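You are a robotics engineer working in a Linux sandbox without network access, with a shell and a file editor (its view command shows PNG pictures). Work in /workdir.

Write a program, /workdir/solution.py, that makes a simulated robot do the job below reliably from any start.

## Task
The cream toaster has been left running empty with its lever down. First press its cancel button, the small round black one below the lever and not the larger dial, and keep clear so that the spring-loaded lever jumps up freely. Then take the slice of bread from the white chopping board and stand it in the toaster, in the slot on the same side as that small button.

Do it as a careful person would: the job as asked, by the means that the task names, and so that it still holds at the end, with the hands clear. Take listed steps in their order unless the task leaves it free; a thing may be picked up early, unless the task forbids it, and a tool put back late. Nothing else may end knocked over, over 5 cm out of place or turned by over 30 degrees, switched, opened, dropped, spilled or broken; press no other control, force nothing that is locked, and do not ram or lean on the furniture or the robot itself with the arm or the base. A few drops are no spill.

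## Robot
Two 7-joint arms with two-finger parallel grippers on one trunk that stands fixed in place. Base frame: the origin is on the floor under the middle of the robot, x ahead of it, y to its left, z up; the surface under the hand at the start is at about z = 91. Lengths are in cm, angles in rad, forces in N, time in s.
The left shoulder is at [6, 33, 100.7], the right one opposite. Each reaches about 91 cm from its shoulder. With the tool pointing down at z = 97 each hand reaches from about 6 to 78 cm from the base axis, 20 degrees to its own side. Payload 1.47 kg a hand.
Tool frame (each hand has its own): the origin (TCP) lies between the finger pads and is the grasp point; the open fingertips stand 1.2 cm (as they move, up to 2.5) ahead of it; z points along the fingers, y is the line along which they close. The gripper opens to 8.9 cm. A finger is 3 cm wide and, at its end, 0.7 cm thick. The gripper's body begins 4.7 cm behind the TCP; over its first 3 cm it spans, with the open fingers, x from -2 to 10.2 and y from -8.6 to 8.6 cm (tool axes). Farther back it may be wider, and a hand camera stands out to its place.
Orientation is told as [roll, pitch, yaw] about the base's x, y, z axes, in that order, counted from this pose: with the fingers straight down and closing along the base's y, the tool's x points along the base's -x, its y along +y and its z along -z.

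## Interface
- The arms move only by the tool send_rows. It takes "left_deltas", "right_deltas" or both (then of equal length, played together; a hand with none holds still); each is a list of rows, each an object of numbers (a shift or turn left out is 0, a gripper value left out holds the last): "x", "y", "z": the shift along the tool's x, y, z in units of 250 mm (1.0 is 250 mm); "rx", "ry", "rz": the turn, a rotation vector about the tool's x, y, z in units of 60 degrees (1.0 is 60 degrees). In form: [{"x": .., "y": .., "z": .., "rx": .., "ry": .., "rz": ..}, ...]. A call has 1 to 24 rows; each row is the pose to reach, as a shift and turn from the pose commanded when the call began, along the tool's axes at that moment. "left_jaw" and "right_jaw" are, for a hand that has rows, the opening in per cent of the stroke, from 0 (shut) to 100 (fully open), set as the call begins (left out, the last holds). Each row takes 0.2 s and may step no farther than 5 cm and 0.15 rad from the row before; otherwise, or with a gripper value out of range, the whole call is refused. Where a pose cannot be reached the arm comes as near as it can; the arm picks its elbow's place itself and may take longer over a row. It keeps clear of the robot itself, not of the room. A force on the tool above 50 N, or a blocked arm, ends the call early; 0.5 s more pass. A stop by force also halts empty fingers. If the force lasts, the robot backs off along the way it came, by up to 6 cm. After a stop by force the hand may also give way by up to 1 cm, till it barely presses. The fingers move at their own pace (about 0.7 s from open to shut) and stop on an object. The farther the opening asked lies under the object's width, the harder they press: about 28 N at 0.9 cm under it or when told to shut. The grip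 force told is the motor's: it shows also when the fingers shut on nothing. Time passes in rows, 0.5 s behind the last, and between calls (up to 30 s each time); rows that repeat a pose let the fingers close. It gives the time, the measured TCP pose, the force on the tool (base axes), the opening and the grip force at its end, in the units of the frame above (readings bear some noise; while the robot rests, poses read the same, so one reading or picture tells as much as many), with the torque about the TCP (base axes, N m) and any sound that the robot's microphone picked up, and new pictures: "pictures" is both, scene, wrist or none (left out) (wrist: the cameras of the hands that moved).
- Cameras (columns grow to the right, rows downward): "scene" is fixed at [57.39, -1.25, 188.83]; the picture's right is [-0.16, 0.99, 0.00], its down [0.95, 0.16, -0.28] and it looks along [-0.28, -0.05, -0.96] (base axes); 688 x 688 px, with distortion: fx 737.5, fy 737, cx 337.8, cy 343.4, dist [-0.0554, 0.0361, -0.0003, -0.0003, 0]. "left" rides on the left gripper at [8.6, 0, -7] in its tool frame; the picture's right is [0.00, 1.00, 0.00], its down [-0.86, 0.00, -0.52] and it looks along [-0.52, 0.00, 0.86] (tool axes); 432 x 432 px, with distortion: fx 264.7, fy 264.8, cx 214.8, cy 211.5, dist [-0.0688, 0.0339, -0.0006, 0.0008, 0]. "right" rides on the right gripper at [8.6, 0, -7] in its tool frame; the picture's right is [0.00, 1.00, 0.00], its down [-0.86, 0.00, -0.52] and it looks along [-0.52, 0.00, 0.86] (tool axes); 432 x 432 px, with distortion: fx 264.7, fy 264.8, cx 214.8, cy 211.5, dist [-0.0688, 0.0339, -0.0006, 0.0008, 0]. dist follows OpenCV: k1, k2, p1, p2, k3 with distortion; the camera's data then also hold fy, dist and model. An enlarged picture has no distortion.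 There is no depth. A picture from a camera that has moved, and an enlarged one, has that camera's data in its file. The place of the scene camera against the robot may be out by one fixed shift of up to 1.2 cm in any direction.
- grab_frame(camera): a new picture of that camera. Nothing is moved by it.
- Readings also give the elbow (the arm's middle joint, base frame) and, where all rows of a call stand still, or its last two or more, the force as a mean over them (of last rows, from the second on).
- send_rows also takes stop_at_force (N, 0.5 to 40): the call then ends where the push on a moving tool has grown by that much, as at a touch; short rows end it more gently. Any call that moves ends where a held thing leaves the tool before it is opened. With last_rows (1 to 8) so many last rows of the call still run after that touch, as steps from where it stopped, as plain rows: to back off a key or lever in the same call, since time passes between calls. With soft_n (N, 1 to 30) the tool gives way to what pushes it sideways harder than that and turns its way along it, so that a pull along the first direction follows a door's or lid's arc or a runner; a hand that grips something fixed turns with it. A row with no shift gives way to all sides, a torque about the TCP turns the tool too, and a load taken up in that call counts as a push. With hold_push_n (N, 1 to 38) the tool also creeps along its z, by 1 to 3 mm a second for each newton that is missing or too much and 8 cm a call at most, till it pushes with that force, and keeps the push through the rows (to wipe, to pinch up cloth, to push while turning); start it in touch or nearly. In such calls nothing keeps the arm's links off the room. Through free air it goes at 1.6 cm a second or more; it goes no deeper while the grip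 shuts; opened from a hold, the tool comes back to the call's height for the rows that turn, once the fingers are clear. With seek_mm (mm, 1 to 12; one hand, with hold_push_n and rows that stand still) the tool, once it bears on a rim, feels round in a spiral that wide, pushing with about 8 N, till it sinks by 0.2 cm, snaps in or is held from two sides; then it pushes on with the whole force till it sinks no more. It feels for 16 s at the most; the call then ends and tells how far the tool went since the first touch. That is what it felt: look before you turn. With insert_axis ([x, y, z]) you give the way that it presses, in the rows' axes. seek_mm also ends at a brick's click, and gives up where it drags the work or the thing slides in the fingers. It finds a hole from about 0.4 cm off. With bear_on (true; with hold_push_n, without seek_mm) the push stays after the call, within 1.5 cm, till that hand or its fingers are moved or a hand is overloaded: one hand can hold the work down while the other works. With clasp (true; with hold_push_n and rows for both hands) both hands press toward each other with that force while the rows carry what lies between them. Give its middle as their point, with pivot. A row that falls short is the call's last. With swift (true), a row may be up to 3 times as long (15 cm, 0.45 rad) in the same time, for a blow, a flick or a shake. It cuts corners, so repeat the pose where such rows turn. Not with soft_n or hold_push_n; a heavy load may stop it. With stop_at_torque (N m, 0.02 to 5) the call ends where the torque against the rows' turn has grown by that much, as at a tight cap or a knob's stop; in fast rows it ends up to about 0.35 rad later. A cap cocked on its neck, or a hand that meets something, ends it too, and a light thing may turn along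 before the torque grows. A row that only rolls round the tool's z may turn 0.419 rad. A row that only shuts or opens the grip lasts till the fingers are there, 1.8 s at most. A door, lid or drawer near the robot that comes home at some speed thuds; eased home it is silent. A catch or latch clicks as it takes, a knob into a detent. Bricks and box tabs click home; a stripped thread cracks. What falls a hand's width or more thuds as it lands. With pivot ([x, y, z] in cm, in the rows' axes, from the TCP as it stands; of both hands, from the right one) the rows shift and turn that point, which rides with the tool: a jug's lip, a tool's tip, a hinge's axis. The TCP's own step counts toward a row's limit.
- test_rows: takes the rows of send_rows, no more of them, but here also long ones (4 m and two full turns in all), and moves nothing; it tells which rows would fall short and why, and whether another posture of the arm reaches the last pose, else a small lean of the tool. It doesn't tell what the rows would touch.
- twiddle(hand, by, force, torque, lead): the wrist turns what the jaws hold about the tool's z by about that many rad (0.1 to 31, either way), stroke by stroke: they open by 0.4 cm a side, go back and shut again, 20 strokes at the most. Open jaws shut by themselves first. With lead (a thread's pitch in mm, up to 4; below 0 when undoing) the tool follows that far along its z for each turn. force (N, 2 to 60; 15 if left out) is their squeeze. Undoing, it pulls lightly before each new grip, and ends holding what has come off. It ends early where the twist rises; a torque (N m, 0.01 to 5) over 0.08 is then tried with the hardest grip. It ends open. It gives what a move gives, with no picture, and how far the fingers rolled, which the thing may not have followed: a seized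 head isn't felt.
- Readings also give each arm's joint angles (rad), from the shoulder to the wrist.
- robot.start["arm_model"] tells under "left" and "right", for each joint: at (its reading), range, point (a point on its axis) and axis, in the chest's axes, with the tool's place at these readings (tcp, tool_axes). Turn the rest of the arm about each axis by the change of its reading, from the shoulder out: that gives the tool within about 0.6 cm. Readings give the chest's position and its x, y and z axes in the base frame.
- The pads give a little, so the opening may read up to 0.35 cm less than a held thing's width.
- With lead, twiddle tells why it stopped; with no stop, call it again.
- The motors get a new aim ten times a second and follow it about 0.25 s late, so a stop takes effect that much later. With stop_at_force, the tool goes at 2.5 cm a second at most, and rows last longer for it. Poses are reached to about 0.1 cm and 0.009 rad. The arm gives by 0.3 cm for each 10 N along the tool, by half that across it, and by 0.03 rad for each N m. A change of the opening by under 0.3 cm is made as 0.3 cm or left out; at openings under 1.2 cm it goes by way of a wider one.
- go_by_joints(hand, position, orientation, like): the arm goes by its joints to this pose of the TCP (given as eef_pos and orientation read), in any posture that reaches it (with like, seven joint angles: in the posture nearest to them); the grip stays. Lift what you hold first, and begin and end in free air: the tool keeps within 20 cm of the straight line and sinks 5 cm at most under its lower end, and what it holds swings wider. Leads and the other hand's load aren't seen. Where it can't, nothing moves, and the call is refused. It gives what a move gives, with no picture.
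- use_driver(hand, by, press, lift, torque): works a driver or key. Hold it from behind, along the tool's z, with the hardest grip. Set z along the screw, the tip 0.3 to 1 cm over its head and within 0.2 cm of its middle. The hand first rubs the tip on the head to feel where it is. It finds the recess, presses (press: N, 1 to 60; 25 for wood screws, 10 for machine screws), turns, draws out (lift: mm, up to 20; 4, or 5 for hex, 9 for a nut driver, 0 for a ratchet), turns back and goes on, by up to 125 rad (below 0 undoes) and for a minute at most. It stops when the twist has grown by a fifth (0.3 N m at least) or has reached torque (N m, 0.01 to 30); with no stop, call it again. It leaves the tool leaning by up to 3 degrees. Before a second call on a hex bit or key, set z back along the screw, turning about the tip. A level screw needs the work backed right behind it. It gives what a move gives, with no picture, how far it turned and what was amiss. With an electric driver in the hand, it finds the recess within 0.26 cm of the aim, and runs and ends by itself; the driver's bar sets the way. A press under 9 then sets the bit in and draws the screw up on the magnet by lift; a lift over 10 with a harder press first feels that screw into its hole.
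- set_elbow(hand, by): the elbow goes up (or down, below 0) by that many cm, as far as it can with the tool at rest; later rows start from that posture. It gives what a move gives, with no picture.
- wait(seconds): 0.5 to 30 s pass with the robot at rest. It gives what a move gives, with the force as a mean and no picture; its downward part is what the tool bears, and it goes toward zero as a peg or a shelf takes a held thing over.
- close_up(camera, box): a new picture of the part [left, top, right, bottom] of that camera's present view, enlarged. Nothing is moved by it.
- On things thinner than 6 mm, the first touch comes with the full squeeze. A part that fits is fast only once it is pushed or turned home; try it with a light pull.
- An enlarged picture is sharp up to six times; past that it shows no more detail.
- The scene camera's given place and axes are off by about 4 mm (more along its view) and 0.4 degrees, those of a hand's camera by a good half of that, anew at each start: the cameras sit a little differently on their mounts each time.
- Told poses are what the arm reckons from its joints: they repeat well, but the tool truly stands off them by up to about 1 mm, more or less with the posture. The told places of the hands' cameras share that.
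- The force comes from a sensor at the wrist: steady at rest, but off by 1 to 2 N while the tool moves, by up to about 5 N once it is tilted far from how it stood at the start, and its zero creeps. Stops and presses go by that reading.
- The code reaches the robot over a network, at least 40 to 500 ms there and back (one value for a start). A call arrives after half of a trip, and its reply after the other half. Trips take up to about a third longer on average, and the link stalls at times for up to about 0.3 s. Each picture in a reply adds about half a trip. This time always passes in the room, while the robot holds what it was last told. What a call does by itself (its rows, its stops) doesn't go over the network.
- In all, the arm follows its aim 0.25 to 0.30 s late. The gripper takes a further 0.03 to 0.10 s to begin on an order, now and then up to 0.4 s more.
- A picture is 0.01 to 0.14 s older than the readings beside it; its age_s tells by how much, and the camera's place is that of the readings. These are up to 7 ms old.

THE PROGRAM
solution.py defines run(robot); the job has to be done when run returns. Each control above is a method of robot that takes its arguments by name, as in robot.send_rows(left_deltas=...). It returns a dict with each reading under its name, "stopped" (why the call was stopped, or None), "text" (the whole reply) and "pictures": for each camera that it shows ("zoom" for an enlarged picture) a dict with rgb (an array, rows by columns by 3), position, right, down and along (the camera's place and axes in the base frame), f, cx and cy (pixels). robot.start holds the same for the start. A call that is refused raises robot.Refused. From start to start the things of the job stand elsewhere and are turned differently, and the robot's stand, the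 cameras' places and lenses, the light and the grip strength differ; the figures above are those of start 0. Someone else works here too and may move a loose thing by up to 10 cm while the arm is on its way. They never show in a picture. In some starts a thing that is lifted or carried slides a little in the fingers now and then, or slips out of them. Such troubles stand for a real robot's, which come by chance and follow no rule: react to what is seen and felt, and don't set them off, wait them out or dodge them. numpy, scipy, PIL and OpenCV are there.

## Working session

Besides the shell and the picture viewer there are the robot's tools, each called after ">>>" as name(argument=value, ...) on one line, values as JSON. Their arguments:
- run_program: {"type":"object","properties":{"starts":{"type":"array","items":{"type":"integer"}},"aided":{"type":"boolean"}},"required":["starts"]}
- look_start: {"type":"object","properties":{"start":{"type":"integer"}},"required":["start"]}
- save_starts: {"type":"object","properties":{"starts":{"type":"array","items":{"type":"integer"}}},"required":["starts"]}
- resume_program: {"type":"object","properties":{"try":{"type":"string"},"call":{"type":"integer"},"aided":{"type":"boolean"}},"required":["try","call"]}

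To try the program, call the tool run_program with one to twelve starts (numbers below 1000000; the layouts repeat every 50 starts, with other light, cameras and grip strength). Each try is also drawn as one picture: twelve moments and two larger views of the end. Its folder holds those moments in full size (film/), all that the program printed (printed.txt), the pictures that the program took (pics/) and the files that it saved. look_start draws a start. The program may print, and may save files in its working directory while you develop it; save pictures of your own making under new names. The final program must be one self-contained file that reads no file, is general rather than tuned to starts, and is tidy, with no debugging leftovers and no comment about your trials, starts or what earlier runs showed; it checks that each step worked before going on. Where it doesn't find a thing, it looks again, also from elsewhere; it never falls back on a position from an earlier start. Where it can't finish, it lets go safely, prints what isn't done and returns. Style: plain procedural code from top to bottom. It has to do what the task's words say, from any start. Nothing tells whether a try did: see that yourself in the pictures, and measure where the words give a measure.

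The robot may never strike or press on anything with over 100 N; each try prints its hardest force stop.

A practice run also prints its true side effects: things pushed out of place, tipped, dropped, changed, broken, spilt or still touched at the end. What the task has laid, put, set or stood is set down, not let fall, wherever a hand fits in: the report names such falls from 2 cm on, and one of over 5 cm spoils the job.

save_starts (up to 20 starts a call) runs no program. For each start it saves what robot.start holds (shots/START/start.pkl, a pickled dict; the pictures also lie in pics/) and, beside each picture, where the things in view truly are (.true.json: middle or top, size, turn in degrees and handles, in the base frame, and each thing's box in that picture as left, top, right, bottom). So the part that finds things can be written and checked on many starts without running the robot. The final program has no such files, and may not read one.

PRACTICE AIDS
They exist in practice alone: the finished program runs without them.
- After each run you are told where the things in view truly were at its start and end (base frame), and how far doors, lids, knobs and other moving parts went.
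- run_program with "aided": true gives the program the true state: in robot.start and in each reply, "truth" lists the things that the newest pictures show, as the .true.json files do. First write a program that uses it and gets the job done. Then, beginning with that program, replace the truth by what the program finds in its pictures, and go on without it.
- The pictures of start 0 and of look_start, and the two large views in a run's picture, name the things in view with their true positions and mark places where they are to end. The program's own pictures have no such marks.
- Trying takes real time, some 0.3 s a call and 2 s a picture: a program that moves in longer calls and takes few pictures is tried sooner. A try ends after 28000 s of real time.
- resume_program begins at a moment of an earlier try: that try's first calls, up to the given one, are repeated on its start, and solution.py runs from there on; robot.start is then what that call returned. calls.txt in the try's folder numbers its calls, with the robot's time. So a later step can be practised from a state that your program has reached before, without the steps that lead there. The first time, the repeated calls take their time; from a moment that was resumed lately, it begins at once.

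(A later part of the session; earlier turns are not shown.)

>>> run_program(starts=[14,5,0,12,25,8], aided=true)

```text
start 14: the program ran to its end; ended at 79 s after 61 calls; force stops 0; side effects: none; picture: runs/018_start14/film.png
truly, at the start (base frame, cm): toaster cancel button middle [44.5, 18.0, 94.8], slid to -0.0 (shut 0.0, open 0.2); slice of bread middle [32.4, -18.5, 92.6]; left toaster slot top [58.2, 17.8, 95.5], turned 0.0 degrees; toaster browning dial middle [44.2, 12.0, 94.8], turned to 100.0 degrees (shut 0.0, open 250.0); chopping board middle [42.3, -18.5, 91.4], turned 87.0 degrees; toaster middle [58.2, 15.0, 100.5], turned -90.0 degrees; toaster lever middle [55.1, 15.0, 96.1], slid to 7.52 (shut 0.0, open 7.6)
truly, at the end (base frame, cm): toaster cancel button middle [44.5, 18.0, 94.8], slid to -0.0 (shut 0.0, open 0.2); slice of bread middle [56.6, 17.1, 108.4]; left toaster slot top [58.2, 17.8, 103.0], turned 0.0 degrees; toaster lever middle [55.1, 15.0, 103.6], slid to -0.0 (shut 0.0, open 7.6); toaster browning dial middle [44.2, 12.0, 94.8], turned to 100.0 degrees (shut 0.0, open 250.0); toaster middle [58.2, 15.0, 100.5], turned -90.0 degrees; chopping board middle [42.3, -18.5, 91.4], turned 87.0 degrees
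truly, parts that move: toaster cancel button slides from 0 (shut) to 2 (open) mm: -0 at the start, -0 to 1.7 on the way, -0 at the end; toaster browning dial turns from 0 (shut) to 250 (open) degrees: 100 at the start, 100 to 100 on the way, 100 at the end; toaster lever slides from 0 (shut) to 76 (open) mm: 75.2 at the start, -0 to 75.2 on the way, -0 at the end; island chest top drawer slides from 0 (shut) to 440 (open) mm: 0 at the start, 0 to 0 on the way, 0 at the end; island chest second drawer slides from 0 (shut) to 440 (open) mm: 0 at the start, 0 to 0 on the way, 0 at the end
 F [-1.3, -0.1, -0.2] T [-0.03, -0.14, 0.07] w 4.44 g 0.1 q [-0.822, -0.562, 1.628, 2.316, -0.363, -0.286, 0.939]
 t 51.6 left [42.77, -15.87, 102.08] [0.011, 1.084, 2.536] F [0.0, 0.2, -0.5] T [-0.05, -0.08, -0.02] w 0.79 g 3.4 q [-0.826, -0.559, 1.628, 2.316, -0.367, -0.286, 0.937]
     bread [46.6, -19.0, 100.0] 105.8 [[41.9, -15.9, 99.3], [49.7, -23.9, 103.1], [51.2, -22.0, 96.1], [42.6, -14.9, 98.5]] board [42.3, -18.5, 91.4]
 t 56.1 left [42.77, -15.9, 102.06] [0.011, 1.084, 2.536] F [0.5, 0.0, -0.4] T [-0.01, -0.03, -0.03] w 0.77 g 3.0 q [-0.827, -0.559, 1.63, 2.314, -0.367, -0.286, 0.937]
 t 65.9 left [40.08, 12.06, 123.38] [-0.005, 0.003, 0.0] F [0.1, 0.0, -0.4] T [-0.02, 0.0, 0.01] w 0.77 g 2.8 q [-0.304, -0.152, 0.73, 1.372, 0.113, 1.883, -2.686]
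     bread [39.0, 12.0, 118.0] 124.9 [[32.6, 12.3, 116.4], [45.5, 10.8, 118.4], [45.5, 12.0, 119.7], [32.8, 13.5, 116.3]] board [42.3, -18.5, 91.4]
 t 67.5 left [46.34, 17.84, 124.74] [-0.002, -0.381, 0.0] F [-0.4, 0.2, -0.8] T [-0.04, -0.1, -0.02] w 0.77 g 3.2 q [-0.372, -0.414, 0.564, 1.677, 0.148, 1.44, -2.939]
     bread [47.2, 17.8, 119.4] 125.6 [[41.7, 17.9, 115.7], [53.1, 16.6, 122.0], [53.3, 17.7, 122.0], [41.9, 19.1, 115.6]] board [42.3, -18.5, 91.4]
 t 69.5 left [56.87, 17.8, 123.67] [-0.002, -0.381, 0.0] F [0.1, 0.3, -0.8] T [-0.07, -0.02, -0.03] w 0.77 g 2.7 q [-0.377, -0.012, 0.716, 1.398, -0.115, 1.395, -2.805]
     bread [57.7, 17.8, 118.3] 124.5 [[52.2, 18.0, 114.6], [63.6, 16.6, 120.8], [63.8, 17.7, 120.8], [52.4, 19.2, 114.6]] board [42.3, -18.5, 91.4]
 t 72.0 left [56.84, 17.79, 119.21] [-0.002, -0.381, 0.0] F [0.0, 0.1, -0.5] T [-0.03, -0.01, 0.0] w 0.77 g 2.8 q [-0.384, -0.086, 0.681, 1.595, -0.059, 1.25, -2.827]
     bread [57.7, 17.8, 113.8] 120.1 [[52.1, 17.9, 110.2], [63.6, 16.5, 116.4], [63.8, 17.6, 116.4], [52.3, 19.2, 110.1]] board [42.3, -18.5, 91.4]
 t 74.7 left [56.82, 17.75, 113.63] [-0.002, -0.382, 0.0] F [-0.1, 0.2, 0.2] T [-0.02, -0.02, -0.01] w 0.77 g 3.1 q [-0.372, -0.131, 0.658, 1.796, -0.031, 1.082, -2.834]
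     bread [57.7, 17.8, 108.5] 114.5 [[52.2, 18.1, 104.6], [63.6, 16.4, 111.2], [63.8, 17.5, 111.2], [52.4, 19.4, 104.7]] board [42.3, -18.5, 91.4]
     bread [56.6, 17.1, 108.4] 114.1 [[51.1, 15.8, 111.9], [62.0, 15.9, 112.0], [61.5, 17.8, 104.5], [52.0, 18.8, 104.0]] board [42.3, -18.5, 91.4]
     bread [56.6, 17.1, 108.4] 114.1 [[51.1, 15.8, 111.8], [61.9, 15.8, 112.0], [61.5, 17.8, 104.5], [52.0, 18.9, 104.0]] board [42.3, -18.5, 91.4]
real 707.507807970047

start 5: the program ran to its end; ended at 91 s after 61 calls; force stops 0; side effects: none; picture: runs/018_start5/film.png
truly, at the start (base frame, cm): toaster cancel button middle [49.5, 23.0, 94.8], slid to -0.0 (shut 0.0, open 0.2); slice of bread middle [58.5, -13.4, 92.6]; left toaster slot top [63.2, 22.8, 95.5], turned 0.0 degrees; toaster browning dial middle [49.1, 17.0, 94.8], turned to 100.0 degrees (shut 0.0, open 250.0); toaster lever middle [60.1, 20.0, 96.1], slid to 7.52 (shut 0.0, open 7.6); toaster middle [63.2, 20.0, 100.5], turned -90.0 degrees
truly, at the end (base frame, cm): toaster cancel button middle [49.5, 23.0, 94.8], slid to -0.0 (shut 0.0, open 0.2); slice of bread middle [36.0, 2.7, 91.7]; left toaster slot top [63.2, 22.8, 103.0], turned 0.0 degrees; toaster lever middle [60.1, 20.0, 103.6], slid to -0.0 (shut 0.0, open 7.6); toaster browning dial middle [49.1, 17.0, 94.8], turned to 100.0 degrees (shut 0.0, open 250.0); toaster middle [63.2, 20.0, 100.5], turned -90.0 degrees
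truly, parts that move: toaster cancel button slides from 0 (shut) to 2 (open) mm: -0 at the start, -0 to 1.8 on the way, -0 at the end; toaster browning dial turns from 0 (shut) to 250 (open) degrees: 100 at the start, 100 to 100 on the way, 100 at the end; toaster lever slides from 0 (shut) to 76 (open) mm: 75.2 at the start, -0 to 75.2 on the way, -0 at the end; island chest top drawer slides from 0 (shut) to 440 (open) mm: 0 at the start, 0 to 0 on the way, 0 at the end; island chest second drawer slides from 0 (shut) to 440 (open) mm: 0 at the start, 0 to 0 on the way, 0 at the end
 0.4 q [1.152, 0.506, -0.255, 2.086, 0.452, -0.524, -0.133]
  ! left stopped:  off 0.50 []
 t 58.5 left [53.41, -15.42, 94.55] [0.007, 1.093, 2.531] F [-1.3, -0.8, 5.4] T [-0.1, -0.09, 0.05] w 0.97 g 2.6 q [1.141, 0.506, -0.246, 2.086, 0.436, -0.527, -0.127]
     bread [57.7, -18.8, 92.5] 93.3 [[52.6, -14.3, 92.7], [52.8, -23.2, 92.3], [63.0, -23.3, 92.1], [62.4, -14.2, 92.2]] board [68.1, -12.2, 91.4]
 t 65.1 left [53.43, -15.47, 94.53] [0.007, 1.093, 2.531] F [-1.4, -0.3, 5.4] T [-0.1, -0.1, 0.05] w 0.94 g 2.4 q [1.143, 0.508, -0.246, 2.084, 0.438, -0.525, -0.129]
  ! left stopped: stopped in row 18 (left hand): the held thing left the tool; the comma off 7.06 []
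 t 69.5 left [40.61, -2.54, 116.91] [-0.001, 0.079, 2.538] F [0.1, -0.1, 0.3] T [0.0, 0.01, -0.02] w 1.08 g 0.1 q [1.909, 0.143, -1.222, 1.408, 0.126, 1.606, 0.103]
     bread [36.0, 2.7, 91.7] 92.4 [[31.0, -1.8, 92.0], [41.0, -2.1, 92.1], [41.1, 7.0, 92.0], [31.4, 7.6, 91.8]] board [68.1, -12.2, 91.4]
 t 76.4 left [51.22, 22.76, 124.86] [0.0, -0.384, -0.002] F [-0.4, -0.5, -0.3] T [0.03, -0.07, 0.02] w 1.08 g 0.1 q [1.892, -0.675, -0.906, 1.534, -0.859, 1.728, -2.381]
     bread [36.0, 2.7, 91.7] 92.4 [[31.0, -1.8, 92.0], [41.0, -2.1, 92.1], [41.1, 7.0, 92.0], [31.4, 7.6, 91.8]] board [68.1, -12.2, 91.4]
 t 78.6 left [61.73, 22.71, 123.82] [0.0, -0.382, 0.0] F [-0.5, -0.5, 0.0] T [0.02, -0.06, 0.01] w 1.08 g 0.1 q [2.335, -0.614, -1.403, 1.18, -0.901, 1.672, -2.539]
     bread [36.0, 2.7, 91.7] 92.4 [[31.0, -1.8, 92.0], [41.0, -2.1, 92.1], [41.1, 7.0, 92.0], [31.4, 7.6, 91.8]] board [68.1, -12.2, 91.4]
 t 81.4 left [61.75, 22.78, 119.35] [0.0, -0.384, 0.0] F [-0.5, -0.6, 0.1] T [0.07, -0.06, 0.03] w 1.08 g 0.1 q [2.19, -0.661, -1.332, 1.396, -0.915, 1.555, -2.475]
     bread [36.0, 2.7, 91.7] 92.4 [[31.0, -1.8, 92.0], [41.0, -2.1, 92.1], [41.1, 7.0, 92.0], [31.4, 7.6, 91.8]] board [68.1, -12.2, 91.4]
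 t 84.4 left [61.78, 22.77, 113.74] [0.0, -0.384, 0.0] F [-0.3, -0.3, 0.2] T [0.04, -0.04, 0.01] w 1.08 g 0.1 q [2.098, -0.735, -1.304, 1.597, -0.972, 1.445, -2.4]
     bread [36.0, 2.7, 91.7] 92.4 [[31.0, -1.8, 92.0], [41.0, -2.1, 92.1], [41.1, 7.0, 92.0], [31.4, 7.6, 91.8]] board [68.1, -12.2, 91.4]
     bread [36.0, 2.7, 91.7] 92.4 [[31.0, -1.8, 92.0], [41.0, -2.1, 92.1], [41.1, 7.0, 92.0], [31.4, 7.6, 91.8]] board [68.1, -12.2, 91.4]
     bread [36.0, 2.7, 91.7] 92.4 [[31.0, -1.8, 92.0], [41.0, -2.1, 92.1], [41.1, 7.0, 92.0], [31.4, 7.6, 91.8]] board [68.1, -12.2, 91.4]
real 341.68586707115173

start 0: the program ran to its end; ended at 88 s after 61 calls; force stops 0; side effects: none; picture: runs/018_start0/film.png
truly, at the start (base frame, cm): toaster cancel button middle [44.5, 13.0, 94.8], slid to -0.0 (shut 0.0, open 0.2); slice of bread middle [34.6, -23.5, 92.6]; chopping board middle [44.5, -23.5, 91.4], turned 87.0 degrees; toaster browning dial middle [44.2, 7.0, 94.8], turned to 100.0 degrees (shut 0.0, open 250.0); toaster middle [58.2, 10.0, 100.5], turned -90.0 degrees; toaster lever middle [55.1, 10.0, 96.1], slid to 7.52 (shut 0.0, open 7.6)
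truly, at the end (base frame, cm): toaster cancel button middle [44.5, 13.0, 94.8], slid to -0.0 (shut 0.0, open 0.2); slice of bread middle [56.2, 12.1, 108.5]; toaster lever middle [55.1, 10.0, 103.6], slid to -0.0 (shut 0.0, open 7.6); toaster browning dial middle [44.1, 7.0, 94.8], turned to 100.0 degrees (shut 0.0, open 250.0); toaster middle [58.2, 10.0, 100.5], turned -90.0 degrees; chopping board middle [44.5, -23.5, 91.4], turned 87.0 degrees
truly, parts that move: toaster cancel button slides from 0 (shut) to 2 (open) mm: -0 at the start, -0 to 1.6 on the way, -0 at the end; toaster browning dial turns from 0 (shut) to 250 (open) degrees: 100 at the start, 100 to 100 on the way, 100 at the end; toaster lever slides from 0 (shut) to 76 (open) mm: 75.2 at the start, -0 to 75.2 on the way, -0 at the end; island chest top drawer slides from 0 (shut) to 440 (open) mm: 0 at the start, 0 to 0 on the way, 0 at the end; island chest second drawer slides from 0 (shut) to 440 (open) mm: 0 at the start, 0 to 0 on the way, 0 at the end
005, 1.079, 2.527] F [1.8, 1.3, -2.0] T [-0.24, -0.09, -0.28] w 4.51 g 0.0 q [-0.974, -0.604, 1.78, 2.121, -0.515, -0.178, 1.131]
 t 56.8 left [42.9, -20.95, 102.13] [-0.005, 1.079, 2.527] F [1.5, 1.3, -2.1] T [-0.24, -0.13, -0.25] w 1.09 g 1.7 q [-0.974, -0.606, 1.778, 2.122, -0.515, -0.18, 1.131]
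     bread [46.8, -23.9, 100.0] 105.7 [[41.9, -20.9, 101.9], [50.4, -28.4, 103.1], [51.5, -26.7, 96.0], [42.7, -20.0, 98.5]] board [44.5, -23.5, 91.4]
 t 61.8 left [42.92, -20.93, 102.09] [-0.005, 1.079, 2.529] F [1.5, 1.3, -1.9] T [-0.2, -0.09, -0.24] w 1.09 g 1.3 q [-0.976, -0.606, 1.78, 2.122, -0.515, -0.18, 1.131]
 t 72.2 left [40.09, 11.96, 123.6] [0.0, 0.002, 0.003] F [0.2, -0.2, -0.3] T [0.03, 0.02, 0.0] w 1.09 g 1.1 q [-1.4, 0.209, 2.162, 1.354, -0.183, 1.902, -2.424]
     bread [39.1, 12.0, 118.3] 125.0 [[32.8, 12.0, 116.6], [45.6, 10.9, 118.7], [45.7, 12.0, 118.6], [32.9, 13.2, 116.6]] board [44.5, -23.5, 91.4]
 t 74.0 left [46.36, 12.68, 124.94] [0.005, -0.38, 0.0] F [0.8, 0.3, -0.4] T [-0.04, 0.11, -0.02] w 1.09 g 1.4 q [-1.442, 0.386, 2.347, 1.553, -0.574, 1.604, -2.325]
     bread [47.3, 12.7, 119.6] 125.8 [[41.8, 12.7, 115.9], [53.2, 11.6, 122.2], [53.4, 12.7, 122.2], [42.0, 14.0, 115.9]] board [44.5, -23.5, 91.4]
 t 76.1 left [56.92, 12.79, 123.93] [0.005, -0.379, 0.0] F [0.7, 0.3, -0.4] T [-0.05, 0.1, -0.02] w 1.09 g 1.8 q [-1.597, -0.206, 1.845, 1.283, 0.087, 1.438, -2.845]
     bread [57.7, 12.7, 118.6] 124.8 [[52.2, 12.7, 114.9], [63.7, 11.6, 121.1], [63.8, 12.7, 121.1], [52.3, 13.9, 114.9]] board [44.5, -23.5, 91.4]
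 t 78.8 left [56.84, 12.7, 119.35] [0.007, -0.381, 0.0] F [0.6, 0.2, -0.4] T [-0.02, 0.09, -0.02] w 1.09 g 0.8 q [-1.368, -0.042, 1.782, 1.501, -0.122, 1.286, -2.705]
     bread [57.7, 12.8, 114.0] 120.2 [[52.1, 12.9, 110.4], [63.7, 11.6, 116.5], [63.8, 12.8, 116.5], [52.3, 14.1, 110.4]] board [44.5, -23.5, 91.4]
 t 81.8 left [56.81, 12.79, 113.86] [0.005, -0.38, 0.0] F [0.6, 0.5, 0.2] T [-0.05, 0.1, -0.03] w 1.09 g 0.9 q [-1.326, 0.129, 1.852, 1.7, -0.34, 1.159, -2.545]
     bread [57.7, 12.9, 108.7] 114.7 [[52.2, 12.9, 104.9], [63.7, 11.7, 111.3], [63.8, 12.8, 111.3], [52.3, 14.2, 104.9]] board [44.5, -23.5, 91.4]
     bread [56.2, 12.1, 108.5] 114.2 [[51.6, 13.4, 103.9], [50.7, 10.9, 112.1], [61.6, 11.0, 112.1], [60.8, 13.1, 103.9]] board [44.5, -23.5, 91.4]
     bread [56.2, 12.1, 108.5] 114.2 [[51.6, 13.4, 103.9], [50.7, 10.9, 112.1], [61.6, 11.0, 112.1], [60.8, 13.1, 103.9]] board [44.5, -23.5, 91.4]
real 682.5452616214752

start 12: the program ran to its end; ended at 98 s after 61 calls; force stops 0; side effects: bread slice1 is folded, crumpled or torn; picture: runs/018_start12/film.png
truly, at the start (base frame, cm): toaster cancel button middle [49.5, 13.0, 94.8], slid to -0.0 (shut 0.0, open 0.2); slice of bread middle [52.6, -14.4, 92.6]; left toaster slot top [63.2, 12.8, 95.5], turned 0.0 degrees; toaster browning dial middle [49.2, 7.0, 94.8], turned to 100.0 degrees (shut 0.0, open 250.0); toaster lever middle [60.1, 10.0, 96.1], slid to 7.52 (shut 0.0, open 7.6); toaster middle [63.2, 10.0, 100.5], turned -90.0 degrees
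truly, at the end (base frame, cm): toaster cancel button middle [49.5, 13.0, 94.8], slid to -0.0 (shut 0.0, open 0.2); slice of bread middle [71.4, 10.9, 110.8]; left toaster slot top [63.2, 12.8, 103.0], turned 0.0 degrees; toaster lever middle [60.1, 10.0, 103.6], slid to -0.0 (shut 0.0, open 7.6); toaster browning dial middle [49.1, 7.0, 94.8], turned to 100.0 degrees (shut 0.0, open 250.0); toaster middle [63.2, 10.0, 100.5], turned -90.0 degrees; chopping board middle [62.5, -14.4, 91.4], turned 87.0 degrees
truly, parts that move: toaster cancel button slides from 0 (shut) to 2 (open) mm: -0 at the start, -0 to 1.3 on the way, -0 at the end; toaster browning dial turns from 0 (shut) to 250 (open) degrees: 100 at the start, 100 to 100 on the way, 100 at the end; toaster lever slides from 0 (shut) to 76 (open) mm: 75.2 at the start, -0 to 75.2 on the way, -0 at the end
 2.531] F [-1.8, 2.2, 5.1] T [-0.21, -0.02, 0.0] w 4.6 g 0.8 q [1.031, 0.613, 0.148, 1.82, 1.031, -0.62, -0.749]
  ! left stopped:  off 0.63 []
 t 61.0 left [48.86, -22.0, 94.55] [0.003, 1.092, 2.527] F [-3.1, -0.2, 6.9] T [-0.21, -0.01, -0.01] w 1.08 g 2.8 q [1.028, 0.611, 0.154, 1.826, 1.018, -0.618, -0.74]
     bread [53.3, -25.4, 92.4] 93.6 [[48.0, -21.1, 92.6], [49.2, -30.7, 92.0], [59.2, -29.1, 92.6], [57.9, -20.6, 92.9]] board [62.5, -14.4, 91.4]
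 t 67.7 left [48.89, -21.99, 94.54] [0.003, 1.092, 2.527] F [-2.8, -0.5, 6.8] T [-0.2, -0.03, 0.02] w 1.08 g 1.8 q [1.028, 0.611, 0.154, 1.824, 1.018, -0.618, -0.74]
 t 80.1 left [40.08, 11.79, 123.36] [0.012, 0.005, 0.005] F [-0.3, -0.2, -0.7] T [0.03, -0.02, 0.02] w 1.0 g 1.0 q [1.724, -0.188, -0.976, 1.351, -0.169, 1.906, -2.435]
     bread [41.4, 12.3, 116.5] 123.5 [[38.3, 6.3, 116.2], [39.3, 5.9, 116.1], [44.5, 18.0, 116.8], [43.4, 18.5, 116.8]] board [62.5, -14.4, 91.4]
 t 82.4 left [51.36, 12.7, 124.64] [0.014, -0.372, 0.004] F [-0.1, -0.2, -0.7] T [0.0, 0.01, 0.03] w 1.0 g 1.0 q [1.7, -0.175, -1.026, 1.424, -0.386, 1.515, -2.512]
     bread [54.2, 13.3, 118.5] 125.5 [[51.3, 7.4, 117.5], [52.2, 6.9, 117.6], [57.0, 19.2, 118.1], [55.6, 19.6, 119.2]] board [62.5, -14.4, 91.4]
 t 84.7 left [61.88, 12.85, 123.51] [0.014, -0.38, 0.003] F [-0.2, 0.2, -0.2] T [-0.05, 0.01, 0.0] w 1.0 g 0.4 q [1.121, 0.421, -1.098, 1.038, 0.309, 1.508, -2.962]
     bread [64.4, 13.2, 117.3] 124.4 [[61.5, 7.3, 116.8], [62.4, 6.9, 116.8], [66.9, 19.3, 116.6], [65.6, 19.6, 117.8]] board [62.5, -14.4, 91.4]
 t 87.8 left [61.81, 12.89, 119.03] [0.014, -0.382, 0.005] F [-0.3, 0.0, 0.1] T [-0.01, -0.03, 0.01] w 1.0 g 0.5 q [1.309, 0.346, -1.178, 1.302, 0.23, 1.325, -2.934]
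     bread [65.6, 12.8, 114.0] 119.9 [[63.9, 6.3, 113.7], [65.1, 6.2, 113.3], [68.3, 19.0, 113.0], [66.7, 19.3, 113.8]] board [62.5, -14.4, 91.4]
 t 91.0 left [61.81, 12.95, 113.45] [0.014, -0.38, 0.005] F [-0.5, 0.2, 1.0] T [-0.03, 0.01, 0.01] w 0.96 g 0.3 q [1.433, 0.295, -1.223, 1.529, 0.178, 1.143, -2.902]
     bread [66.5, 12.7, 111.8] 114.4 [[64.5, 6.2, 112.7], [65.9, 5.9, 112.4], [70.4, 18.5, 111.4], [67.1, 18.4, 112.5]] board [62.5, -14.4, 91.4]
     bread [71.7, 10.8, 111.1] 115.2 [[66.6, 11.8, 114.3], [69.7, 4.3, 110.3], [77.6, 9.1, 109.6], [72.6, 17.6, 110.5]] board [62.5, -14.4, 91.4]
     bread [71.5, 10.9, 110.8] 113.1 [[64.9, 11.5, 112.2], [69.6, 4.4, 110.2], [77.7, 9.1, 109.8], [72.6, 17.6, 110.9]] board [62.5, -14.4, 91.4]
real 741.0277104377747

start 25: the program ran to its end; ended at 100 s after 62 calls; force stops 0; side effects: bread slice1 is folded, crumpled or torn; picture: runs/018_start25/film.png
truly, at the start (base frame, cm): toaster cancel button middle [49.5, 18.0, 94.8], slid to -0.0 (shut 0.0, open 0.2); slice of bread middle [57.1, -18.5, 92.6]; left toaster slot top [63.2, 17.8, 95.5], turned 0.0 degrees; toaster browning dial middle [49.2, 12.0, 94.8], turned to 100.0 degrees (shut 0.0, open 250.0); toaster middle [63.2, 15.0, 100.5], turned -90.0 degrees; toaster lever middle [60.1, 15.0, 96.1], slid to 7.52 (shut 0.0, open 7.6); chopping board middle [67.0, -18.5, 91.4], turned 87.0 degrees
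truly, at the end (base frame, cm): toaster cancel button middle [49.5, 18.0, 94.8], slid to -0.0 (shut 0.0, open 0.2); slice of bread middle [61.0, 19.9, 111.1]; toaster lever middle [60.1, 15.0, 103.6], slid to -0.0 (shut 0.0, open 7.6); toaster browning dial middle [49.2, 12.0, 94.8], turned to 100.0 degrees (shut 0.0, open 250.0); toaster middle [63.2, 15.0, 100.5], turned -90.0 degrees; chopping board middle [67.3, -17.4, 91.4], turned 86.0 degrees
truly, parts that move: toaster cancel button slides from 0 (shut) to 2 (open) mm: -0 at the start, -0 to 1.1 on the way, -0 at the end; toaster browning dial turns from 0 (shut) to 250 (open) degrees: 100 at the start, 100 to 100 on the way, 100 at the end; toaster lever slides from 0 (shut) to 76 (open) mm: 75.2 at the start, -0 to 75.2 on the way, -0 at the end; island chest top drawer slides from 0 (shut) to 440 (open) mm: 0 at the start, 0 to 0 on the way, 0 at the end; island chest second drawer slides from 0 (shut) to 440 (open) mm: 0 at the start, 0 to 0 on the way, 0 at the end
2.54] F [-2.5, 2.4, 6.5] T [-0.03, -0.02, 0.08] w 4.52 g 0.1 q [1.189, 0.632, -0.157, 1.822, 0.855, -0.469, -0.489]
 t 63.3 left [52.49, -21.6, 94.54] [0.007, 1.092, 2.532] F [-3.3, -0.7, 7.1] T [-0.08, 0.02, 0.03] w 1.08 g 2.8 q [1.183, 0.634, -0.15, 1.82, 0.845, -0.471, -0.487]
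     bread [56.8, -25.3, 92.6] 94.3 [[51.7, -29.4, 92.3], [61.8, -29.9, 93.0], [61.8, -20.8, 92.2], [52.2, -21.2, 93.3]] board [67.3, -17.4, 91.4]
 t 69.3 left [52.5, -21.59, 94.55] [0.005, 1.093, 2.531] F [-3.1, -0.1, 6.3] T [-0.1, -0.03, 0.03] w 1.04 g 2.0 q [1.187, 0.634, -0.154, 1.819, 0.85, -0.469, -0.489]
 t 81.6 left [40.15, 11.92, 123.55] [0.0, 0.0, -0.002] F [-0.4, -0.3, -0.3] T [0.03, -0.05, -0.01] w 0.99 g 1.4 q [2.625, 0.18, -2.241, 1.356, 0.148, 1.894, -2.721]
     bread [41.2, 12.3, 116.8] 123.7 [[39.5, 6.7, 114.6], [40.6, 6.3, 115.4], [45.5, 16.7, 117.6], [44.4, 17.3, 116.6]] board [67.3, -17.4, 91.4]
 t 84.2 left [51.37, 17.79, 124.9] [0.004, -0.382, -0.002] F [-0.4, 0.3, -0.4] T [-0.04, -0.04, -0.03] w 0.99 g 1.5 q [2.562, 0.26, -2.365, 1.529, 0.099, 1.424, -2.923]
     bread [54.0, 18.3, 118.8] 125.3 [[52.8, 12.5, 117.3], [53.8, 12.3, 116.9], [58.0, 22.9, 119.9], [57.2, 23.7, 120.0]] board [67.3, -17.4, 91.4]
 t 86.5 left [61.91, 17.72, 123.89] [0.002, -0.382, -0.002] F [-0.4, 0.0, -0.2] T [-0.01, -0.03, -0.01] w 0.99 g 0.6 q [2.698, -0.298, -2.121, 1.131, -0.44, 1.503, -2.676]
     bread [64.6, 18.1, 117.8] 124.3 [[63.2, 12.3, 116.5], [64.2, 12.1, 116.2], [68.8, 22.6, 118.8], [68.0, 23.4, 118.9]] board [67.3, -17.4, 91.4]
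 t 89.5 left [61.87, 17.81, 119.32] [0.004, -0.381, -0.002] F [-0.3, 0.3, 0.0] T [-0.01, -0.01, -0.01] w 0.99 g 1.7 q [2.471, -0.236, -1.974, 1.374, -0.393, 1.333, -2.665]
     bread [63.9, 18.4, 114.0] 119.8 [[60.0, 13.3, 112.7], [61.0, 12.6, 112.2], [67.9, 23.4, 114.7], [67.1, 24.1, 114.9]] board [67.3, -17.4, 91.4]
 t 92.8 left [61.81, 17.77, 113.91] [0.004, -0.384, -0.001] F [0.0, 0.4, 3.4] T [-0.02, -0.03, -0.02] w 0.97 g 0.3 q [2.363, -0.152, -1.957, 1.595, -0.312, 1.141, -2.686]
     bread [63.2, 18.8, 111.4] 114.7 [[58.5, 14.5, 111.6], [59.9, 13.3, 111.1], [67.4, 17.9, 110.8], [65.3, 24.9, 112.5]] board [67.3, -17.4, 91.4]
     bread [62.6, 19.0, 111.6] 115.5 [[58.3, 13.8, 110.7], [59.9, 12.9, 110.9], [64.9, 25.3, 112.1], [63.4, 25.7, 113.0]] board [67.3, -17.4, 91.4]
     bread [61.1, 19.9, 111.2] 113.8 [[55.8, 21.8, 112.3], [59.1, 13.3, 111.0], [67.0, 17.3, 111.0], [63.3, 26.4, 111.1]] board [67.3, -17.4, 91.4]
real 640.9350354671478

start 8: the program ran to its end; ended at 105 s after 61 calls; force stops 0; side effects: none; picture: runs/018_start8/film.png
truly, at the start (base frame, cm): toaster cancel button middle [49.5, 13.0, 94.8], slid to -0.0 (shut 0.0, open 0.2); slice of bread middle [47.7, -23.5, 92.6]; left toaster slot top [63.2, 12.8, 95.5], turned 0.0 degrees; toaster browning dial middle [49.2, 7.0, 94.8], turned to 100.0 degrees (shut 0.0, open 250.0); toaster lever middle [60.1, 10.0, 96.1], slid to 7.52 (shut 0.0, open 7.6); toaster middle [63.2, 10.0, 100.5], turned -90.0 degrees; chopping board middle [57.6, -23.5, 91.4], turned 87.0 degrees
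truly, at the end (base frame, cm): toaster cancel button middle [49.5, 13.0, 94.8], slid to -0.0 (shut 0.0, open 0.2); slice of bread middle [33.1, -12.3, 91.7]; left toaster slot top [63.2, 12.8, 103.0], turned 0.0 degrees; toaster lever middle [60.1, 10.0, 103.6], slid to -0.0 (shut 0.0, open 7.6); toaster browning dial middle [49.1, 7.0, 94.8], turned to 100.0 degrees (shut 0.0, open 250.0); toaster middle [63.2, 10.0, 100.5], turned -90.0 degrees; chopping board middle [57.8, -22.8, 91.4], turned 86.0 degrees
truly, parts that move: toaster cancel button slides from 0 (shut) to 2 (open) mm: -0 at the start, -0 to 1.6 on the way, -0 at the end; toaster browning dial turns from 0 (shut) to 250 (open) degrees: 100 at the start, 100 to 100 on the way, 100 at the end; toaster lever slides from 0 (shut) to 76 (open) mm: 75.2 at the start, -0 to 75.2 on the way, -0 at the end; island chest top drawer slides from 0 (shut) to 440 (open) mm: 0 at the start, 0 to 0 on the way, 0 at the end; island chest second drawer slides from 0 (shut) to 440 (open) mm: 0 at the start, 0 to 0 on the way, 0 at the end
46, 0.977]
  ! left stopped:  off 0.58 []
 t 68.6 left [43.11, -26.6, 94.63] [0.016, 1.084, 2.54] F [-1.9, -0.3, 6.4] T [-0.17, -0.09, 0.01] w 1.12 g 2.7 q [-1.175, -0.846, 2.044, 1.974, -0.141, -0.239, 0.974]
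     bread [47.5, -30.0, 92.5] 93.4 [[42.4, -25.5, 92.2], [42.6, -34.4, 92.3], [52.8, -34.4, 92.1], [52.3, -25.4, 92.2]] board [57.8, -22.8, 91.4]
 t 75.0 left [43.08, -26.56, 94.63] [0.014, 1.084, 2.54] F [-1.5, -0.5, 6.3] T [-0.15, -0.09, 0.02] w 1.12 g 2.4 q [-1.171, -0.848, 2.042, 1.976, -0.14, -0.239, 0.974]
  ! left stopped: stopped in row 14 (left hand): the held thing left the tool; the comma off 19.16 []
 t 78.5 left [39.85, -14.43, 108.94] [-0.007, 0.292, 2.529] F [-0.4, 0.0, 0.1] T [0.02, -0.06, 0.0] w 1.04 g 0.0 q [-1.625, -0.164, 2.562, 1.609, -0.016, 1.122, 0.349]
     bread [33.1, -12.3, 91.7] 92.5 [[28.2, -7.8, 91.3], [28.4, -17.0, 92.0], [38.3, -16.8, 91.2], [38.0, -7.7, 92.0]] board [57.8, -22.8, 91.4]
 t 86.2 left [51.25, 12.82, 124.77] [-0.005, -0.382, 0.002] F [-0.3, 0.1, 0.0] T [0.0, -0.06, 0.0] w 1.04 g 0.0 q [-1.77, 0.147, 2.382, 1.454, -0.311, 1.471, -2.559]
     bread [33.1, -12.3, 91.7] 92.5 [[28.2, -7.8, 91.3], [28.4, -17.0, 92.0], [38.3, -16.8, 91.2], [38.0, -7.7, 92.0]] board [57.8, -22.8, 91.4]
 t 89.7 left [61.68, 12.82, 123.77] [-0.002, -0.384, 0.0] F [0.1, 0.4, -0.2] T [-0.05, -0.01, -0.02] w 1.04 g 0.0 q [-2.119, -0.339, 2.257, 1.059, 0.182, 1.478, -2.906]
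     bread [33.1, -12.3, 91.7] 92.5 [[28.2, -7.8, 91.3], [28.4, -17.0, 92.0], [38.3, -16.8, 91.2], [38.0, -7.7, 92.0]] board [57.8, -22.8, 91.4]
 t 93.0 left [61.68, 12.79, 119.26] [-0.002, -0.382, 0.002] F [-0.4, 0.1, 0.1] T [-0.01, -0.06, 0.01] w 1.04 g 0.0 q [-1.99, -0.251, 2.222, 1.309, 0.098, 1.307, -2.864]
     bread [33.1, -12.3, 91.7] 92.5 [[28.2, -7.8, 91.3], [28.4, -17.0, 92.0], [38.3, -16.8, 91.2], [38.0, -7.7, 92.0]] board [57.8, -22.8, 91.4]
 t 96.5 left [61.65, 12.79, 113.7] [-0.002, -0.382, 0.002] F [0.1, 0.3, 0.0] T [-0.04, 0.0, 0.0] w 1.04 g 0.1 q [-1.899, -0.19, 2.192, 1.536, 0.038, 1.129, -2.82]
     bread [33.1, -12.3, 91.7] 92.5 [[28.2, -7.8, 91.3], [28.4, -17.0, 92.0], [38.3, -16.8, 91.2], [38.0, -7.7, 92.0]] board [57.8, -22.8, 91.4]
     bread [33.1, -12.3, 91.7] 92.5 [[28.2, -7.8, 91.3], [28.4, -17.0, 92.0], [38.3, -16.8, 91.2], [38.0, -7.7, 92.0]] board [57.8, -22.8, 91.4]
     bread [33.1, -12.3, 91.7] 92.5 [[28.2, -7.8, 91.3], [28.4, -17.0, 92.0], [38.3, -16.8, 91.2], [38.0, -7.7, 92.0]] board [57.8, -22.8, 91.4]
real 401.3079149723053
```

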